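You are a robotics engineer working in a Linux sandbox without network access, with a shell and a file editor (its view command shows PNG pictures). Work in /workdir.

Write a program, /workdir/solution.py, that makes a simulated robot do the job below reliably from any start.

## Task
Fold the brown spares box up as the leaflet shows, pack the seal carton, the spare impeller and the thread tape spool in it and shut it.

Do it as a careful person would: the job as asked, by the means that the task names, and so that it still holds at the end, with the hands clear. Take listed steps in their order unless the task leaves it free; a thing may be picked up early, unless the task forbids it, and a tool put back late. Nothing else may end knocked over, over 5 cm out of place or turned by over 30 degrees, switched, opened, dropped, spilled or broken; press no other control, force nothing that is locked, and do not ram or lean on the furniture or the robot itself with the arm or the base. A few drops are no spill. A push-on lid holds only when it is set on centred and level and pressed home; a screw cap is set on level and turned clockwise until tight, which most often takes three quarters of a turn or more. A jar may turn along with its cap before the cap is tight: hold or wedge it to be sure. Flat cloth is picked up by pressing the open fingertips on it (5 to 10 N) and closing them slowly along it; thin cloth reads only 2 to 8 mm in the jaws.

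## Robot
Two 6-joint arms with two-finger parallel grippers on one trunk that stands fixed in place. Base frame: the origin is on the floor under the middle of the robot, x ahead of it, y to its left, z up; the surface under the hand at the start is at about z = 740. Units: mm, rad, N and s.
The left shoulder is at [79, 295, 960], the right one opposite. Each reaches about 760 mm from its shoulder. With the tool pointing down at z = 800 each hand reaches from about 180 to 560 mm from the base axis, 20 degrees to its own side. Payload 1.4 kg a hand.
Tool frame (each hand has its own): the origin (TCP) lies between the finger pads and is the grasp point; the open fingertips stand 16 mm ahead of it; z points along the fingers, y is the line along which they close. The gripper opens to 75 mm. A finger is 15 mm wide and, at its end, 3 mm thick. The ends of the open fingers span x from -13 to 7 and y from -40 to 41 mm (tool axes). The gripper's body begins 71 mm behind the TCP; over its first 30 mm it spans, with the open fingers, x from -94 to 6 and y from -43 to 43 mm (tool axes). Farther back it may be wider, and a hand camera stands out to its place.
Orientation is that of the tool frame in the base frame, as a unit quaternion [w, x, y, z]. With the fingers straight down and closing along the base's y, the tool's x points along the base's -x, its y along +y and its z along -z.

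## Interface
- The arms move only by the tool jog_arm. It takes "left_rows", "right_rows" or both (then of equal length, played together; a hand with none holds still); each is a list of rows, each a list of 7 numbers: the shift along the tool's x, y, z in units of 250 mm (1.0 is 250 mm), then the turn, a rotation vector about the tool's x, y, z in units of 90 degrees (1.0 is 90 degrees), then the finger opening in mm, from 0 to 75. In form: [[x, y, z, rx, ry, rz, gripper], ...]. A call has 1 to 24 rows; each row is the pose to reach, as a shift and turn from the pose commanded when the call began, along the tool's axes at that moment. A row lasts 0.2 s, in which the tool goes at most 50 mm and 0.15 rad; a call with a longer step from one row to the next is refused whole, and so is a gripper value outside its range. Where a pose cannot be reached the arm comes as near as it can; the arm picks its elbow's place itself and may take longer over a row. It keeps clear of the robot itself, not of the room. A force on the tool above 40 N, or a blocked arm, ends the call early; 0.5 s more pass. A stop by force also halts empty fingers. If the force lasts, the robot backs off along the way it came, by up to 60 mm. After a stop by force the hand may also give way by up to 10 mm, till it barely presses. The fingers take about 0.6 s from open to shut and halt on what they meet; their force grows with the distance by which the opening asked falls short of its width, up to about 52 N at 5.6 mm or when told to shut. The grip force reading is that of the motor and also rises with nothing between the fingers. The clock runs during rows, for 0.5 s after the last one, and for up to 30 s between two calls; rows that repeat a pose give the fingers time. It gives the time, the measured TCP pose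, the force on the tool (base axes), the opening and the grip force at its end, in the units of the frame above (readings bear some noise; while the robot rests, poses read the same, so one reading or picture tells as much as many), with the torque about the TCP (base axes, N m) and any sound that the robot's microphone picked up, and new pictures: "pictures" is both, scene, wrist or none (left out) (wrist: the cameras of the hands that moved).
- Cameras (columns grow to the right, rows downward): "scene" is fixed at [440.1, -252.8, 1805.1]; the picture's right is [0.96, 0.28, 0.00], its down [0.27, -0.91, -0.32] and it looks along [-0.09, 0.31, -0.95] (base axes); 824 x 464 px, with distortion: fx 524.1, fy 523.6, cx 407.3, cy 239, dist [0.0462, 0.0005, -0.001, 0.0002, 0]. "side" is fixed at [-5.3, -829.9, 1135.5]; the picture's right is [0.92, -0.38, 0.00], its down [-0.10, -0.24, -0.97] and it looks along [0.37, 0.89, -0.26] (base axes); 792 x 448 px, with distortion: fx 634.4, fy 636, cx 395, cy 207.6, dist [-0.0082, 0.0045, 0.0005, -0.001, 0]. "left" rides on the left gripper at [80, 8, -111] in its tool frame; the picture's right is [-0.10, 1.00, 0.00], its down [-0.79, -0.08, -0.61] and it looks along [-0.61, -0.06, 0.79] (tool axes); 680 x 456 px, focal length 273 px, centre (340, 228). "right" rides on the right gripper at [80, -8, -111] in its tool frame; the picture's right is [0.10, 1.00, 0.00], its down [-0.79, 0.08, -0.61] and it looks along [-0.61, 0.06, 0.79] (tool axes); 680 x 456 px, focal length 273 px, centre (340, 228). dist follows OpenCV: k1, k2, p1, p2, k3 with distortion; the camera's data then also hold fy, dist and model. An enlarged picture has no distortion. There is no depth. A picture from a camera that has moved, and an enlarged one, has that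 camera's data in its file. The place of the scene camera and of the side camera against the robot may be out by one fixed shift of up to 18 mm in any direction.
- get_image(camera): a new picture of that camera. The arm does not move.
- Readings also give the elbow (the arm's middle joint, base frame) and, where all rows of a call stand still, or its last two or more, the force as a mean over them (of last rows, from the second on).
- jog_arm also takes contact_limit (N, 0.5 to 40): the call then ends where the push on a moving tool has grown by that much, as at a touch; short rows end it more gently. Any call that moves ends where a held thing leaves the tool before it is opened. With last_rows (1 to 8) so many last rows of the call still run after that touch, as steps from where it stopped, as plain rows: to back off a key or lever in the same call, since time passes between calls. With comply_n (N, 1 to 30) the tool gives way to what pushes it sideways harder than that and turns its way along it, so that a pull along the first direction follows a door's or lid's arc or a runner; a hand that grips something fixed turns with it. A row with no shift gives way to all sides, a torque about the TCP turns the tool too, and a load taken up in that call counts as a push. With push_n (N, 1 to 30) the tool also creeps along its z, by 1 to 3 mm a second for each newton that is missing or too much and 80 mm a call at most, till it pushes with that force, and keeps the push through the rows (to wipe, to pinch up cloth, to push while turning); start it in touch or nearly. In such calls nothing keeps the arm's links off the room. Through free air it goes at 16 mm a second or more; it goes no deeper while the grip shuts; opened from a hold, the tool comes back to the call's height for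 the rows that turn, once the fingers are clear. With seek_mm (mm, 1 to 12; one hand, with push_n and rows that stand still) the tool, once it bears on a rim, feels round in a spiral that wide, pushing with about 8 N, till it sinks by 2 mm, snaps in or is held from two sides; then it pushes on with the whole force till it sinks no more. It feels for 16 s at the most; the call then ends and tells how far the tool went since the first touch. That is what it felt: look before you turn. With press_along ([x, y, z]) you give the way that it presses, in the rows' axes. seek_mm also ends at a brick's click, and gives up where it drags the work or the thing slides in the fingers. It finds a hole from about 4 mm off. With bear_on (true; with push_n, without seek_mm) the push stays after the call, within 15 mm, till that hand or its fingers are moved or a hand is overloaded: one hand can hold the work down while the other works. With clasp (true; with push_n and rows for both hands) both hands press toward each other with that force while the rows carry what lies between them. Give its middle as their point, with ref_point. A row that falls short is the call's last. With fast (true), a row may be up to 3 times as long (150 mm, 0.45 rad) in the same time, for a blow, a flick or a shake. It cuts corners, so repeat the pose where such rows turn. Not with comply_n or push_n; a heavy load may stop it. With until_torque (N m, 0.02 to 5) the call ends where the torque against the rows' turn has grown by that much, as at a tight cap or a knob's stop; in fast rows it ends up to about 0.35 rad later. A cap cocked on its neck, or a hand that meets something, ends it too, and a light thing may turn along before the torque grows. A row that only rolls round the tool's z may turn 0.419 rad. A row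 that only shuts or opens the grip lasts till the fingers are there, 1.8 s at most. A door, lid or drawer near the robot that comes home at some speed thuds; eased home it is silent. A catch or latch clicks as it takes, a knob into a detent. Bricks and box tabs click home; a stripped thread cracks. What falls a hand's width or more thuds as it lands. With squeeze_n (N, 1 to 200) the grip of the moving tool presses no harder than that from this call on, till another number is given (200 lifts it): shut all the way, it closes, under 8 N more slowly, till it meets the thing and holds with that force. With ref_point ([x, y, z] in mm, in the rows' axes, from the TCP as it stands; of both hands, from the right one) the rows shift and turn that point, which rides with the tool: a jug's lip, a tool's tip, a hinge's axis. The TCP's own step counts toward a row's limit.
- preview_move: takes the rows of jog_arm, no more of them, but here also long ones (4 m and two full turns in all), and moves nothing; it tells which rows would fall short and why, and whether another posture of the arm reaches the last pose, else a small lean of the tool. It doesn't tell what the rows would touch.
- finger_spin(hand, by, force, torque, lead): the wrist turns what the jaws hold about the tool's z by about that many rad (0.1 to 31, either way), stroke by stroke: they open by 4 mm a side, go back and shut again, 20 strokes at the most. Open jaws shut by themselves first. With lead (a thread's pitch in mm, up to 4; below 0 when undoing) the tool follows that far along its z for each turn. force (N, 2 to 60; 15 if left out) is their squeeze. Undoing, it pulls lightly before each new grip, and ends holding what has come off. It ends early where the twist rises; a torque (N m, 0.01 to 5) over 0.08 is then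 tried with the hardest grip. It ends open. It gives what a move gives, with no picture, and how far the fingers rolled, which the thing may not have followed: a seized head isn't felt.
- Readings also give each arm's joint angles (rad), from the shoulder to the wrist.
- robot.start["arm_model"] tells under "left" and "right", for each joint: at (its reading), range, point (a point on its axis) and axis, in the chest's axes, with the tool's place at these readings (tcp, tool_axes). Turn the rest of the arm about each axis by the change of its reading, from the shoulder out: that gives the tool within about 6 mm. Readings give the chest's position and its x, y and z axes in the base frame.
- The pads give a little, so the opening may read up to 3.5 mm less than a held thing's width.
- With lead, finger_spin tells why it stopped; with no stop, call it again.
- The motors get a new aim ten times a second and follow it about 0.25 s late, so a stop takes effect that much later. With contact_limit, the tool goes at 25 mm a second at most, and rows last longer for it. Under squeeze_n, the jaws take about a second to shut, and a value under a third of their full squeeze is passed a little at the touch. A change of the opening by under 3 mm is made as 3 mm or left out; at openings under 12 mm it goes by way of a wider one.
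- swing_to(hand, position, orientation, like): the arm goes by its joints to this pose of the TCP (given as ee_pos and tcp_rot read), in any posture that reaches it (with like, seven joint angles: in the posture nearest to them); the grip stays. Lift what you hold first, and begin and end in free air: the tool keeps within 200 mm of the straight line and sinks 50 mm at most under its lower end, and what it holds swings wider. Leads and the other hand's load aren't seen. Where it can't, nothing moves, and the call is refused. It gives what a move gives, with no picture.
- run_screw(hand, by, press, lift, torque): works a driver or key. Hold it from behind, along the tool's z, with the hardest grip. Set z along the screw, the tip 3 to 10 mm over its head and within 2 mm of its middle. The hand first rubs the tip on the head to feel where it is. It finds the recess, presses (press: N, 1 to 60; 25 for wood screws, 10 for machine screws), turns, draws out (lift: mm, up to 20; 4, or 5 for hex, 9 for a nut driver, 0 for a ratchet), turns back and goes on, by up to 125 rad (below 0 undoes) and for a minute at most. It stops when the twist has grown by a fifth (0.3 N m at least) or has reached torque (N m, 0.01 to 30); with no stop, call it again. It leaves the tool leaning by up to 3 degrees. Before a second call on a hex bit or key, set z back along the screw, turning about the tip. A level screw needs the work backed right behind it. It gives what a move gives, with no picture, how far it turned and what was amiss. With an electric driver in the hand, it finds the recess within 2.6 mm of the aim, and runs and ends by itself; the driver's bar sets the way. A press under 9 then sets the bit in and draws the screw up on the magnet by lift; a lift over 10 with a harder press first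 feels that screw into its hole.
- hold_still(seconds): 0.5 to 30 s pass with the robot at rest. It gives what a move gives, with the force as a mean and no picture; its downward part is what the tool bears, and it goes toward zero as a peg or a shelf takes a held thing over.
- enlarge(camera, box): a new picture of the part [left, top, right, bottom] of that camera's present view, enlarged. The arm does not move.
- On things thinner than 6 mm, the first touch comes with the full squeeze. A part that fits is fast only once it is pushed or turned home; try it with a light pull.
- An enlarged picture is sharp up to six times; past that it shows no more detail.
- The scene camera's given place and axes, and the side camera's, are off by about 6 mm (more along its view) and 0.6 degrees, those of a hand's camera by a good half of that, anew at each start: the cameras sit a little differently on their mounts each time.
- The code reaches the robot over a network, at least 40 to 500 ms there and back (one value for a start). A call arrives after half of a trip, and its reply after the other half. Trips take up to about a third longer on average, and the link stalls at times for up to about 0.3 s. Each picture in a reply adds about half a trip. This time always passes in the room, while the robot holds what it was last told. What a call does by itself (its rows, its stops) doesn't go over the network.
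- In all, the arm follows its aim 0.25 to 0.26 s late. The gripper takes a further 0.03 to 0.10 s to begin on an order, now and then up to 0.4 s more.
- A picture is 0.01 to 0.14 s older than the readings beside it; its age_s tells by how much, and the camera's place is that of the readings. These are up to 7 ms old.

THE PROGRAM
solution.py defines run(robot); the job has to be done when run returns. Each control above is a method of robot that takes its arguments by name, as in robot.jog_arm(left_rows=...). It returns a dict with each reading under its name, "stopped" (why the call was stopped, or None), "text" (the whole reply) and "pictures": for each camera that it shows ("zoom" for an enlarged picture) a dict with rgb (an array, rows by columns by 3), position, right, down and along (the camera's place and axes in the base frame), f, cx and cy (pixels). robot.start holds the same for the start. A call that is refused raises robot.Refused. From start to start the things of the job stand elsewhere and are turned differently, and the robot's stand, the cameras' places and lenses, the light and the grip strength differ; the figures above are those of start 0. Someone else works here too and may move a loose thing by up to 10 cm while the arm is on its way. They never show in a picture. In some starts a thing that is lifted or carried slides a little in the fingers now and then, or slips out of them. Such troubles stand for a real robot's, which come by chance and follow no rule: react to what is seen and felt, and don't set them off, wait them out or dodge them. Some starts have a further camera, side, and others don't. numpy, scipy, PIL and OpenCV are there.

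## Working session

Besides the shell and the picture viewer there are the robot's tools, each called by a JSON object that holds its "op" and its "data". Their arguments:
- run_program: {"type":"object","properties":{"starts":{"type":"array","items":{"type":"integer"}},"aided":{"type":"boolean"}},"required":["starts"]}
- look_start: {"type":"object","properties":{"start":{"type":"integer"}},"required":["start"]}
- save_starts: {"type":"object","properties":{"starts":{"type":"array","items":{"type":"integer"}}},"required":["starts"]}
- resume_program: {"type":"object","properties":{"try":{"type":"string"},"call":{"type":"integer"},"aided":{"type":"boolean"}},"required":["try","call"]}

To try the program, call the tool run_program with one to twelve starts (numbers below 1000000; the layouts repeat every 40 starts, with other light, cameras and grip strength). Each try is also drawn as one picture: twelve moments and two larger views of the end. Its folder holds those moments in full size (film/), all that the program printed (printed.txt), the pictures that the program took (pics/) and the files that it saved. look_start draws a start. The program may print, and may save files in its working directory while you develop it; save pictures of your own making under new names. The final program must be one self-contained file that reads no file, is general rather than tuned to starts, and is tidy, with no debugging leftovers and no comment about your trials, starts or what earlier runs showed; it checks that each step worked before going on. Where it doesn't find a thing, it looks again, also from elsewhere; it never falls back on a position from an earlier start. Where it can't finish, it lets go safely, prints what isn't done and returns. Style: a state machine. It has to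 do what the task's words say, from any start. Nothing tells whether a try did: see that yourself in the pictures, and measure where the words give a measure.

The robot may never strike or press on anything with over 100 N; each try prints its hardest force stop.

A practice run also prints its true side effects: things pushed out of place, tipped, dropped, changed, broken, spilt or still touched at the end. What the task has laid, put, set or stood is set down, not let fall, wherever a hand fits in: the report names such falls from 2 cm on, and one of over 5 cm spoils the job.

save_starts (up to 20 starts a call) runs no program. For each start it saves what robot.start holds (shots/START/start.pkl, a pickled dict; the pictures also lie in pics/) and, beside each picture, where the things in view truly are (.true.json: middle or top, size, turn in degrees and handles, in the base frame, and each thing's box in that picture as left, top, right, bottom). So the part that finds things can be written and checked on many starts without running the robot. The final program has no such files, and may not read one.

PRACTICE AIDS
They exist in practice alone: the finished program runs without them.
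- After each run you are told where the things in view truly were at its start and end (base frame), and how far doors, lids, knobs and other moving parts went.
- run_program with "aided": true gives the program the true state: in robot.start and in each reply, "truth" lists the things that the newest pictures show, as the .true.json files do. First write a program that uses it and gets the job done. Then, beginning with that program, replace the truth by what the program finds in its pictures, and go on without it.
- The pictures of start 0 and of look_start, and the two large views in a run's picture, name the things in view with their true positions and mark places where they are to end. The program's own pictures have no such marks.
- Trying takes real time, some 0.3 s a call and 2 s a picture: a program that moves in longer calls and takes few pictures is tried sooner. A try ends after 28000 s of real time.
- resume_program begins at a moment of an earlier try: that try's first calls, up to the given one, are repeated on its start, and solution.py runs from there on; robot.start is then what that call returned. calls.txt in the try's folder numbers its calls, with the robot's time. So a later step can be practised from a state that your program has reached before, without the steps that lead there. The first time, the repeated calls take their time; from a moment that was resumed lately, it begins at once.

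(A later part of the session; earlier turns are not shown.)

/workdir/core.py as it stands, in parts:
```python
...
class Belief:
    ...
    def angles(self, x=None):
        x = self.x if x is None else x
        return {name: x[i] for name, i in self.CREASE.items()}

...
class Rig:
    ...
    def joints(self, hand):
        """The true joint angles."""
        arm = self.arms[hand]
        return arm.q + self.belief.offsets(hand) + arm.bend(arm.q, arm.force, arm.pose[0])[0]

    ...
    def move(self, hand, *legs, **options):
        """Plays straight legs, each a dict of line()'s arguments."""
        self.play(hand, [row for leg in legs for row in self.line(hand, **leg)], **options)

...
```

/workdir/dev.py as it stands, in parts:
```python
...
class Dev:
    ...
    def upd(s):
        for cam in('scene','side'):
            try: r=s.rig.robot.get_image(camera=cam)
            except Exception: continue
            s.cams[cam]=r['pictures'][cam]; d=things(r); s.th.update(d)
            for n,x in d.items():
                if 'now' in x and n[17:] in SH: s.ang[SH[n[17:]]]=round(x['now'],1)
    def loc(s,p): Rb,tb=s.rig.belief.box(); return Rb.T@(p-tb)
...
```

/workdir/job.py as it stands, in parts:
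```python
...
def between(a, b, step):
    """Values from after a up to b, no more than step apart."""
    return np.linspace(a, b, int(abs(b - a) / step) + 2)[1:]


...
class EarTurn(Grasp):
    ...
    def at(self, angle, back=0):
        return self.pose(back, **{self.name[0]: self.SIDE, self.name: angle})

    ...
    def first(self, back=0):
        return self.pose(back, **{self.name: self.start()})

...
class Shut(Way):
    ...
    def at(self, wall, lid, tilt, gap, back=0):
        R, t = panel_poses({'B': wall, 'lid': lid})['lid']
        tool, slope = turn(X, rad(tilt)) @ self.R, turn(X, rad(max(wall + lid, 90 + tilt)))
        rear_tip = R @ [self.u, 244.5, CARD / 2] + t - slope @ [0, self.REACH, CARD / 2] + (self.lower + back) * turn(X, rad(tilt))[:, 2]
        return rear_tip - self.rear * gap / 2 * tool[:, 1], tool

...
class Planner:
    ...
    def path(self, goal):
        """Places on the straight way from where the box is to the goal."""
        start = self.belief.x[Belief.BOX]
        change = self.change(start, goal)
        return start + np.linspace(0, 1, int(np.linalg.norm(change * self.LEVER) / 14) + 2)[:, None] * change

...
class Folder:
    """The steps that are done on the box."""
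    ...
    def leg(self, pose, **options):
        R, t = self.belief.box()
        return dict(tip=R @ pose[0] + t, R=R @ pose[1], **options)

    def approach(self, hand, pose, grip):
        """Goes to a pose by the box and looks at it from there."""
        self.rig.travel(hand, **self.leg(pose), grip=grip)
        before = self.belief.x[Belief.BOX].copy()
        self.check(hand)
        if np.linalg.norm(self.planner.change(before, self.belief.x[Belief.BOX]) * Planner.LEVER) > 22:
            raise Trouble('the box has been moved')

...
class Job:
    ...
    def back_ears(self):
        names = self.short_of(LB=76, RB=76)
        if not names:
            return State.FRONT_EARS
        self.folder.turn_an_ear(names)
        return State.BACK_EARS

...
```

{"op": "run_program", "data": {"starts": [10], "aided": true}}

```text
start 10: the program ran to its end; ended at 60 s after 23 calls; force stops 0; side effects: none; picture: runs/083_start10/film.png
truly, at the start (base frame, mm): brown spares box middle [392.0, -16.0, 741.0], turned 45.0 degrees; seal carton middle [253.0, -260.0, 752.0], turned 23.0 degrees; brown spares box inside top [391.0, -15.0, 743.0], turned 45.0 degrees; spare impeller middle [469.0, -253.0, 751.0], turned -74.0 degrees; thread tape spool middle [620.0, -203.0, 749.0], turned -129.0 degrees; brown spares box left back ear middle [246.0, -31.0, 741.0], turned to 0.0 degrees (shut 90.0, open 0.0); brown spares box back wall middle [326.0, 50.0, 741.0], turned to -0.0 degrees (shut 90.0, open 0.0); brown spares box left front ear middle [377.0, -162.0, 741.0], turned to -0.0 degrees (shut 90.0, open 0.0); brown spares box left lid wing middle [188.0, 43.0, 741.0], turned to 0.0 degrees (shut 90.0, open 0.0); brown spares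 box lid middle [263.0, 113.0, 741.0], turned to -0.0 degrees (shut 90.0, open 0.0); brown spares box left side middle [311.0, -97.0, 741.0], turned to -0.0 degrees (shut 90.0, open 0.0); brown spares box lid flap middle [203.0, 173.0, 741.0], turned to 0.0 degrees (shut 90.0, open 0.0); brown spares box right back ear middle [407.0, 130.0, 741.0], turned to 0.0 degrees (shut 90.0, open 0.0); brown spares box right lid wing middle [333.0, 188.0, 741.0], turned to 0.0 degrees (shut 90.0, open 0.0); brown spares box front wall middle [459.0, -83.0, 741.0], turned to -0.0 degrees (shut 90.0, open 0.0); brown spares box wall top middle [481.0, -105.0, 741.0], turned to -0.0 degrees (shut 90.0, open 0.0)
truly, at the end (base frame, mm): brown spares box middle [392.0, -16.0, 741.0], turned 45.0 degrees; seal carton middle [253.0, -260.0, 752.0], turned 23.0 degrees; brown spares box inside top [391.0, -15.0, 743.0], turned 45.0 degrees; spare impeller middle [469.0, -253.0, 751.0], turned -74.0 degrees; thread tape spool middle [620.0, -203.0, 749.0], turned -129.0 degrees; brown spares box left back ear middle [246.0, -31.0, 741.0], turned to 0.0 degrees (shut 90.0, open 0.0); brown spares box back wall middle [326.0, 50.0, 741.0], turned to -0.0 degrees (shut 90.0, open 0.0); brown spares box left front ear middle [377.0, -162.0, 741.0], turned to -0.0 degrees (shut 90.0, open 0.0); brown spares box left lid wing middle [188.0, 43.0, 741.0], turned to 0.0 degrees (shut 90.0, open 0.0); brown spares box lid middle [263.0, 113.0, 741.0], turned to -0.0 degrees (shut 90.0, open 0.0); brown spares box left side middle [311.0, -97.0, 741.0], turned to -0.0 degrees (shut 90.0, open 0.0); brown spares box inner wall middle [502.0, -126.0, 741.0], turned to -0.0 degrees (shut 90.0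, open 0.0); brown spares box wall top middle [481.0, -105.0, 741.0], turned to -0.0 degrees (shut 90.0, open 0.0); brown spares box lid flap middle [203.0, 173.0, 741.0], turned to 0.0 degrees (shut 90.0, open 0.0); brown spares box right back ear middle [407.0, 130.0, 741.0], turned to 0.0 degrees (shut 90.0, open 0.0); brown spares box right lid wing middle [333.0, 188.0, 741.0], turned to 0.0 degrees (shut 90.0, open 0.0)
truly, parts that move: brown spares box left back ear turns from 90 (shut) to 0 (open) degrees: 0 at the start, 0 to 0 on the way, 0 at the end; brown spares box back wall turns from 90 (shut) to 0 (open) degrees: -0 at the start, -0 to -0 on the way, -0 at the end; brown spares box left front ear turns from 90 (shut) to 0 (open) degrees: -0 at the start, -0 to -0 on the way, -0 at the end; brown spares box left lid wing turns from 90 (shut) to 0 (open) degrees: 0 at the start, 0 to 0 on the way, 0 at the end; brown spares box lid turns from 90 (shut) to 0 (open) degrees: -0 at the start, -0 to -0 on the way, -0 at the end; brown spares box left side turns from 90 (shut) to 0 (open) degrees: -0 at the start, -0 to -0 on the way, -0 at the end; brown spares box lid flap turns from 90 (shut) to 0 (open) degrees: 0 at the start, 0 to 0 on the way, 0 at the end; brown spares box right back ear turns from 90 (shut) to 0 (open) degrees: 0 at the start, 0 to 0 on the way, 0 at the end
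want [-0.  30.4 80.5 69.1 90.  -0. ] err [-0.4 -0.  -0.4 -0.6  0.  -0.2]
want [-0.  30.4 80.5 69.1 90.  95. ] err [-0.3  0.2 -0.8 -0.6  0.   0.1]
want [ -0.   30.4  80.5  69.1  90.  105. ] err [-0.3  0.2 -0.8 -0.7  0.2 -0.1]
want [ -0.   30.4  80.5  69.1  90.  111. ] err [-0.4  0.2 -0.8 -0.7  0.2 -0.2]
want [ -0.   30.4  80.5  69.1  90.  116. ] err [-0.4  0.2 -0.8 -0.7  0.2 -0.1]
want [  -0.    30.4   80.5   69.1   90.  -100. ] err [-0.3  0.2 -0.7 -0.8  0.4  0.2]
want [  -0.    30.4   80.5   69.1   90.  -110. ] err [-0.4  0.2 -0.7 -0.8  0.4 -0. ]
want [  -0.    30.4   80.5   69.1   90.  -116. ] err [-0.4  0.2 -0.7 -0.8  0.4  0.1]
want [-0.  30.4 80.5 69.1 90.  -0. ] err [-0.3  0.2 -0.8 -0.7  0.3  0. ]
want [-0.  30.4 80.5 78.  90.  -0. ] err [-0.4  0.2 -0.5 -0.6  0.4  0.2]
want [-0.  30.4 80.5 84.  90.  -0. ] err [-0.3  0.2 -0.5 -0.4  0.4  0.2]
want [-0.  30.4 80.5 87.  90.  -0. ] err [-0.3  0.2 -0.5 -0.   0.4  0.3]
want [-0.  30.4 80.5 69.1 90.  -0. ] err [-0.4  0.3 -0.8 -0.1  0.4  0.4]
want [ -0.   30.4  80.5  69.1 160.   -0. ] err [-0.4  0.3 -1.  -0.5 -0.1  0.5]
want [ -0.   30.4  80.5  69.1 170.   -0. ] err [-0.3  0.4 -1.5  1.3 -0.2  2.1]
want [-0.  30.4 80.5 69.1 20.  -0. ] err [-0.4  1.  -0.8 -1.2  0.2  0.6]
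want [-0.  30.4 80.5 69.1  8.  -0. ] err [-0.4  1.2 -1.  -1.2  0.3  0.7]
want [-0.  30.4 80.5 69.1 90.  -0. ] err [-0.5  0.6 -1.  -0.6 -0.3  0.4]
```

```bash
cd /workdir && sed -n 59,66p runs/080_start2/log.txt | cut -c1-220; ls runs/080_start2 | tr '\n' ' ' | cut -c1-600; echo; sed -n 340,362p runs/080_start2/calls.txt | cut -c1-200
```

```text
== BACK_EARS call 339 t=528 box (366,51,41)
plan left ('RB', 1, -12) ('I', -150, 90, 0)
 turned {'F': -1.3, 'R': 82.1, 'RB': 134.0} [362, 36] 46.0 [50.1 34.4 38.9] F[-0.7 -0.3  1.5] g2.5/53.4 hold 11.6
 seen {'RB': '88+-3.0', 'R': '82+-0.6'} fit 1.00 {'F': 0.1, 'R': 80.6, 'RB': 79.5} [363, 37] 46.0
== BACK_EARS call 360 t=586 box (359,40,45)
slide left ('L', 1, 0) [400.  80.] 395.44
 seen {} fit 0.98 {} [406, 75] 36.0
slide left ('L', 1, 0) [400. 120.] 375.29
calls.txt film film.png log.txt look010.pkl look011.pkl look012.pkl look014.pkl look015.pkl look016.pkl look018.pkl look019.pkl look020.pkl look040.pkl look091.pkl look113X.pkl look115X.pkl look116.pkl look119X.pkl look121.pkl look128.pkl look129.pkl look135X.pkl look137.pkl look141X.pkl look143.pkl look144.pkl pics printed.txt s0.pkl s1012.pkl s1022.pkl s1053.pkl s1093.pkl s1106.pkl s1133.pkl s14.pkl s174.pkl s185.pkl s197.pkl s289.pkl s299.pkl s339.pkl s360.pkl s402.pkl s496.pkl s507.pkl s532.pkl s554.pkl s57.pkl s586.pkl s669.pkl s711.pkl s785.pkl s840.pkl s870.pkl s907.pkl s921.pkl s948.pk

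340 530.0 s get_image
341 535.8 s jog_arm
342 541.3 s jog_arm
343 544.5 s jog_arm
344 544.6 s get_image
345 546.4 s jog_arm
346 547.6 s jog_arm
347 552.3 s jog_arm
348 552.4 s get_image
349 557.3 s jog_arm
350 562.8 s jog_arm
351 564.6 s jog_arm
352 577.2 s hold_still
353 577.3 s get_image
354 577.4 s get_image
355 580.7 s jog_arm
356 583.8 s jog_arm
357 583.9 s get_image
358 584.2 s get_image
359 584.3 s get_image
360 586.1 s jog_arm
361 586.6 s get_image
362 594.0 s jog_arm
```

```bash
cd /workdir && cat > solution.py <<'E'
import sys; sys.path.insert(0,'/workdir')
from jd import *
def run(robot):
    J,d=start(robot,'080_2_339',dump=False); f=J.folder; rig=J.rig
    def turn_ear(self,hand,way):
        arm=rig.arms[hand]
        self.approach(hand, way.first(40), 62)
        way.angles = self.belief.angles()
        start = way.start()
        rig.move(hand, self.leg(way.first(), step=10), dict(grip=0, rows=7))
        for goal in (start,60,90,110,125,135,142,148):
            rig.move(hand,*[self.leg(way.at(a)) for a in between(start, goal, 5)],dict(rows=2)); start=goal
            d.upd(); b=d.th['brown spares box']
            print(goal,d.ang['RB'],d.ang['R'],b['centre'][:2],b['yaw'],'q',deg(arm.q),'err',deg(rig.joints(hand)-rig.aim(hand)),'tip',d.loc(rig.tip(hand)[0])-way.at(goal)[0])
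        print(rig.reply['text'][:200]); raise Halt
    Folder.turn_ear=turn_ear
    try: J.back_ears()
    except Halt: pass
E
```

```text
(no output)
```

{"op": "resume_program", "data": {"try": "080_start2", "call": 339, "aided": true}}

```text
start 2: the program ran to its end; ended at 574 s after 34 calls; force stops 1, the hardest at 40 N; side effects: sp box inner is still touched; sp box right back ear is still touched; sp box right side is still touched; picture: runs/084_start2/film.png
truly, at the start (base frame, mm): brown spares box middle [474.0, 76.0, 741.0], turned 25.0 degrees; seal carton middle [387.0, -149.0, 752.0], turned 52.0 degrees; brown spares box inside top [473.0, 78.0, 743.0], turned 25.0 degrees; spare impeller middle [560.0, -182.0, 751.0], turned 113.0 degrees; thread tape spool middle [431.0, -344.0, 749.0], turned 14.0 degrees; brown spares box left back ear middle [332.0, 113.0, 742.0], turned to 0.0 degrees (shut 90.0, open 0.0); brown spares box left side middle [370.0, 29.0, 741.0], turned to 0.0 degrees (shut 90.0, open 0.0); brown spares box left lid wing middle [303.0, 203.0, 742.0], turned to 0.0 degrees (shut 90.0, open 0.0); brown spares box left front ear middle [409.0, -55.0, 741.0], turned to 0.0 degrees (shut 90.0, open 0.0); brown spares box back wall middle [435.0, 162.0, 742.0], turned to 0.0 degrees (shut 90.0, open 0.0); brown spares box lid middle [398.0, 243.0, 742.0], turned to -0.0 degrees (shut 90.0, open 0.0); brown spares box front wall middle [513.0, -9.0, 741.0], turned to -0.0 degrees (shut 90.0, open 0.0); brown spares box wall top middle [526.0, -37.0, 741.0], turned to 0.0 degrees (shut 90.0, open 0.0); brown spares box lid flap middle [363.0, 320.0, 741.0], turned to 0.0 degrees (shut 90.0, open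 0.0); brown spares box inner wall middle [539.0, -65.0, 741.0], turned to 0.0 degrees (shut 90.0, open 0.0); brown spares box right back ear middle [539.0, 208.0, 741.0], turned to 0.0 degrees (shut 90.0, open 0.0)
truly, at the end (base frame, mm): brown spares box middle [365.0, 38.0, 742.0], turned 45.0 degrees; seal carton middle [381.0, -153.0, 752.0], turned 46.0 degrees; spare impeller middle [560.0, -182.0, 751.0], turned 113.0 degrees; thread tape spool middle [431.0, -344.0, 749.0], turned 14.0 degrees; brown spares box inner wall middle [475.0, -72.0, 741.0], turned to 0.3 degrees (shut 90.0, open 0.0); brown spares box right back ear middle [385.0, 117.0, 771.0], turned to 136.5 degrees (shut 90.0, open 0.0); brown spares box wall top middle [453.0, -51.0, 741.0], turned to -0.3 degrees (shut 90.0, open 0.0); brown spares box right side middle [428.0, 101.0, 769.0], turned to 85.0 degrees (shut 90.0, open 0.0); brown spares box front wall middle [432.0, -29.0, 741.0], turned to -0.0 degrees (shut 90.0, open 0.0); brown spares box back wall middle [299.0, 105.0, 742.0], turned to 0.0 degrees (shut 90.0, open 0.0); brown spares box left front ear middle [365.0, -92.0, 769.0], turned to -6.3 degrees (shut 90.0, open 0.0); brown spares box right front ear middle [498.0, 40.0, 768.0], turned to -13.1 degrees (shut 90.0, open 0.0); brown spares box left side middle [302.0, -24.0, 769.0], turned to 84.3 degrees (shut 90.0, open 0.0); brown spares box right lid wing middle [307.0, 243.0, 742.0], turned to 0.4 degrees (shut 90.0, open 0.0); brown spares box lid middle [236.0, 169.0, 742.0], turned to -0.0 degrees (shut 90.0, open 0.0); brown spares box left back ear middle [234.0, 39.0, 769.0], turned to -6.5 degrees (shut 90.0, open 0.0)
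truly, parts that move: brown spares box left back ear turns from 90 (shut) to 0 (open) degrees: 0 at the start, -6.7 to 0 on the way, -6.5 at the end; brown spares box left side turns from 90 (shut) to 0 (open) degrees: 0 at the start, 0 to 85 on the way, 84.3 at the end; brown spares box left lid wing turns from 90 (shut) to 0 (open) degrees: 0 at the start, 0 to 0.1 on the way, 0.1 at the end; brown spares box left front ear turns from 90 (shut) to 0 (open) degrees: 0 at the start, -6.4 to 0 on the way, -6.3 at the end; brown spares box back wall turns from 90 (shut) to 0 (open) degrees: 0 at the start, -0.9 to 0.4 on the way, 0 at the end; brown spares box lid turns from 90 (shut) to 0 (open) degrees: -0 at the start, -0.1 to -0 on the way, -0 at the end; brown spares box front wall turns from 90 (shut) to 0 (open) degrees: -0 at the start, -1.3 to 0.3 on the way, -0 at the end; brown spares box wall top turns from 90 (shut) to 0 (open) degrees: 0 at the start, -0.3 to 0.4 on the way, -0.3 at the end
== BACK_EARS call 339 t=528 box (366,51,41)
plan left ('RB', 1, -12) ('I', -150, 90, 0)
9.373017337767353 9.1 86.4 [368.0, 47.0] 41.0 q [ 24.1  44.8  89.5  58.4  89.9 -17.4] err [ 0.  -0.2  0.2 -0.3 -0.4 -0.2] tip [-0.7 -0.7  0. ]
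60 59.5 86.1 [368.0, 47.0] 41.0 q [19.2 44.3 90.9 57.1 80.8 27.3] err [ 0.   0.3 -0.3  0.4 -0.3 -0.4] tip [-1.1 -0.1  0.2]
90 89.7 86.2 [368.0, 47.0] 41.0 q [17.  40.6 97.6 50.1 76.7 55.6] err [ 0.1  0.2 -0.2  0.1 -0.3  0. ] tip [-1.  -0.8 -0.1]
110 109.5 85.9 [368.0, 47.0] 41.0 q [ 16.1  37.7 102.8  44.3  74.9  74.8] err [ 0.   0.4 -0.6  0.5 -0.5 -0.4] tip [-1.  -1.2  0.2]
125 124.7 85.9 [368.0, 47.0] 41.0 q [ 15.8  35.  107.5  39.   74.5  90.3] err [-0.1  0.3 -0.3  0.2 -0.6 -0.2] tip [-0.7 -0.9  0.3]
135 133.2 86.0 [368.0, 47.0] 41.0 q [ 16.1  33.4 110.2  35.9  74.9  99.5] err [-0.1  0.4 -0.5  0.5 -0.5 -1.4] tip [-1.3  0.   0.2]
142 135.1 86.1 [366.0, 43.0] 43.0 q [ 17.   32.  112.5  33.8  75.3 104.8] err [ 0.5  0.1 -0.1  0.7 -0.5 -3.6] tip [-7.3  1.9  0.4]
148 136.5 85.0 [365.0, 38.0] 45.0 q [ 17.6  31.2 113.9  32.8  75.2 109.8] err [ 0.8  0.2 -0.3  1.5 -1.1 -5. ] tip [-13.4   3.3   0.6]
time: 573.7
left_ee_pos: [386.8, 109.5, 795.7]
left_tcp_rot: [0.107, 0.712, -0.69, 0.073]
left_wrist_force: [0.9, 0.2, 1.8]
left_moment: [0.0, 0.01, -0.68]
left_finger_gap: 2.2
left_gripper_force: 53.
```

```bash
cd /workdir
for s in 1 2 3; do grep -A1 " held" runs/080_start$s/log.txt | grep -v "^--" | cut -c1-150; done
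```

```text
 held 18.19 {'L': 98.7, 'R': 1.2} [468, 73] 4.0 [-73.9  -1.2  44.1] F[-0.9  0.6  3.8] g3.5/6.8
 seen {'L': '59+-1.4'} fit 1.00 {'L': 56.5} [469, 71] 3.0
 held 20 {'L': 145.2, 'LB': -20.5, 'LF': -20.2} [442, 80] 22.0 [-46.3  -3.6  27.6] F[-0.1 -1.3  7.6] g2.2/52.5
 seen {'L': '89+-1.1'} fit 0.92 {'L': 86.5, 'LB': -8.6, 'LF': -8.5} [440, 73] 23.0
 held 15.73 {'R': 148.2, 'RB': -27.8, 'RF': -27.8} [384, 76] 42.0 [49.8 -6.3 27.5] F[-1.9  1.5  7.3] g2.0/51.6
 seen {'R': '90+-0.8'} fit 0.97 {'R': 88.2, 'RB': -13.2, 'RF': -13.1} [385, 81] 42.0
  # 453 stopped in row 11 (right hand): the held thing left the tool
  # 454 stopped in row 1 (right hand): the held thing left the tool
 clamp {'F': 90.4, 'T': 56.4, 'I': 120.6, 'RF': 90.0} [375, 63] -6.0 tilt 1 742.0 [  1.2 -61.2   4.6] F[ 1.5  2.3 -1.1] g11.0/2.9 hold 10.7
  # 510 stopped in row 11 (right hand): the held thing left the tool
 clamp {'F': 90.4, 'T': 57.1, 'I': 120.1} [375, 63] -6.0 tilt 1 742.0 [ -0.6 -61.3   5.3] F[ 1.3  2.1 -1.3] g11.0/2.6 hold 12.6
  # 565 stopped in row 11 (right hand): the held thing left the tool
 clamp {'B': 1.2, 'F': 90.4, 'T': 57.3, 'I': 120.1} [375, 63] -6.0 tilt 1 743.0 [ -1.  -60.8   5.4] F[ 1.9  2.9 -1.2] g11.0/2.4 hold 14.4
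  # 669 stopped in row 11 (right hand): the held thing left the tool
 clamp {'B': 1.4, 'F': 90.4, 'T': 57.5, 'I': 120.1} [374, 64] -6.0 tilt 2 744.0 [  0.6 -61.    6.5] F[ 1.6  2.7 -1.4] g11.0/3.6 hold 12.1
 held 14.29 {'L': 144.4, 'LB': -18.3, 'LF': -18.0, 'R': 1.1} [476, 84] 25.0 [-51.5   3.5  22.2] F[-3.7  1.3  5.5] g2.9/9.7
 seen {'L': '88+-1.0'} fit 1.00 {'L': 85.9, 'LB': -6.7, 'LF': -6.5} [476, 80] 25.0
 held 14.59 {'R': 148.0, 'RB': -27.8, 'RF': -27.8} [363, 43] 40.0 [46.4 -1.9 26.4] F[-1.6  1.9  8.5] g2.2/52.7
 seen {'R': '89+-0.8'} fit 0.96 {'R': 87.7, 'RB': -13.2, 'RF': -13.2} [368, 47] 41.0
  # 654 stopped in row 12 (right hand): the held thing left the tool
 clamp {'F': 89.9, 'T': 69.4, 'I': 109.3} [445, 43] 26.0 [ -1.7 -61.3   9.7] F[0.4 1.1 0.5] g11.9/0.0 hold 12.9
 held 16.32 {'flap': 122.3} [447, 33] 26.0 [  0.5 221.5  29.1] F[-0.2 -0.4  6.9] g2.5/11.3
 seen {'flap': '74+-0.7'} fit 1.00 {'flap': 72.0} [446, 39] 26.0
 held 17.11 {'RW': 151.3} [407, 27] 27.0 [ 55.7 193.2  21.1] F[ 0.2 -0.5  7. ] g2.5/21.5
 seen {'RW': '92+-0.7'} fit 0.99 {'RW': 90.4} [412, 32] 29.0
 held 14.7 {'LW': 150.8} [524, 114] 79.0 [-51.4 197.4  18.6] F[2.2 1.5 7. ] g2.5/15.3
 seen {'LW': '90+-0.8'} fit 0.98 {'LW': 89.0} [521, 108] 78.0
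 held 13.01 {'R': 102.5} [384, 242] 158.0 tilt 1 743.0 [75.9 -0.2 40.6] F[2.6 0.1 1.6] g1.9/59.8
 seen {'R': '63+-2.9'} fit 1.00 {'R': 58.4} [384, 240] 158.0
 held 14.43 {'L': 148.7, 'LF': -28.8, 'LB': -29.3} [410, 295] 129.0 [-51.9  -6.6  29.9] F[ 0.7 -1.9  7.8] g1.9/59.7
 seen {'L': '90+-0.8'} fit 0.95 {'L': 88.5, 'LF': -13.7, 'LB': -13.9} [407, 292] 129.0
 held 20 {'R': 146.6, 'RF': -24.0, 'RB': -24.3} [416, 292] 120.0 [48.3  0.4 22.3] F[-0.9  0.5  8.3] g2.2/59.8
 seen {'R': '89+-0.8'} fit 0.97 {'R': 87.3, 'RF': -10.8, 'RB': -11.0} [411, 301] 119.0
```

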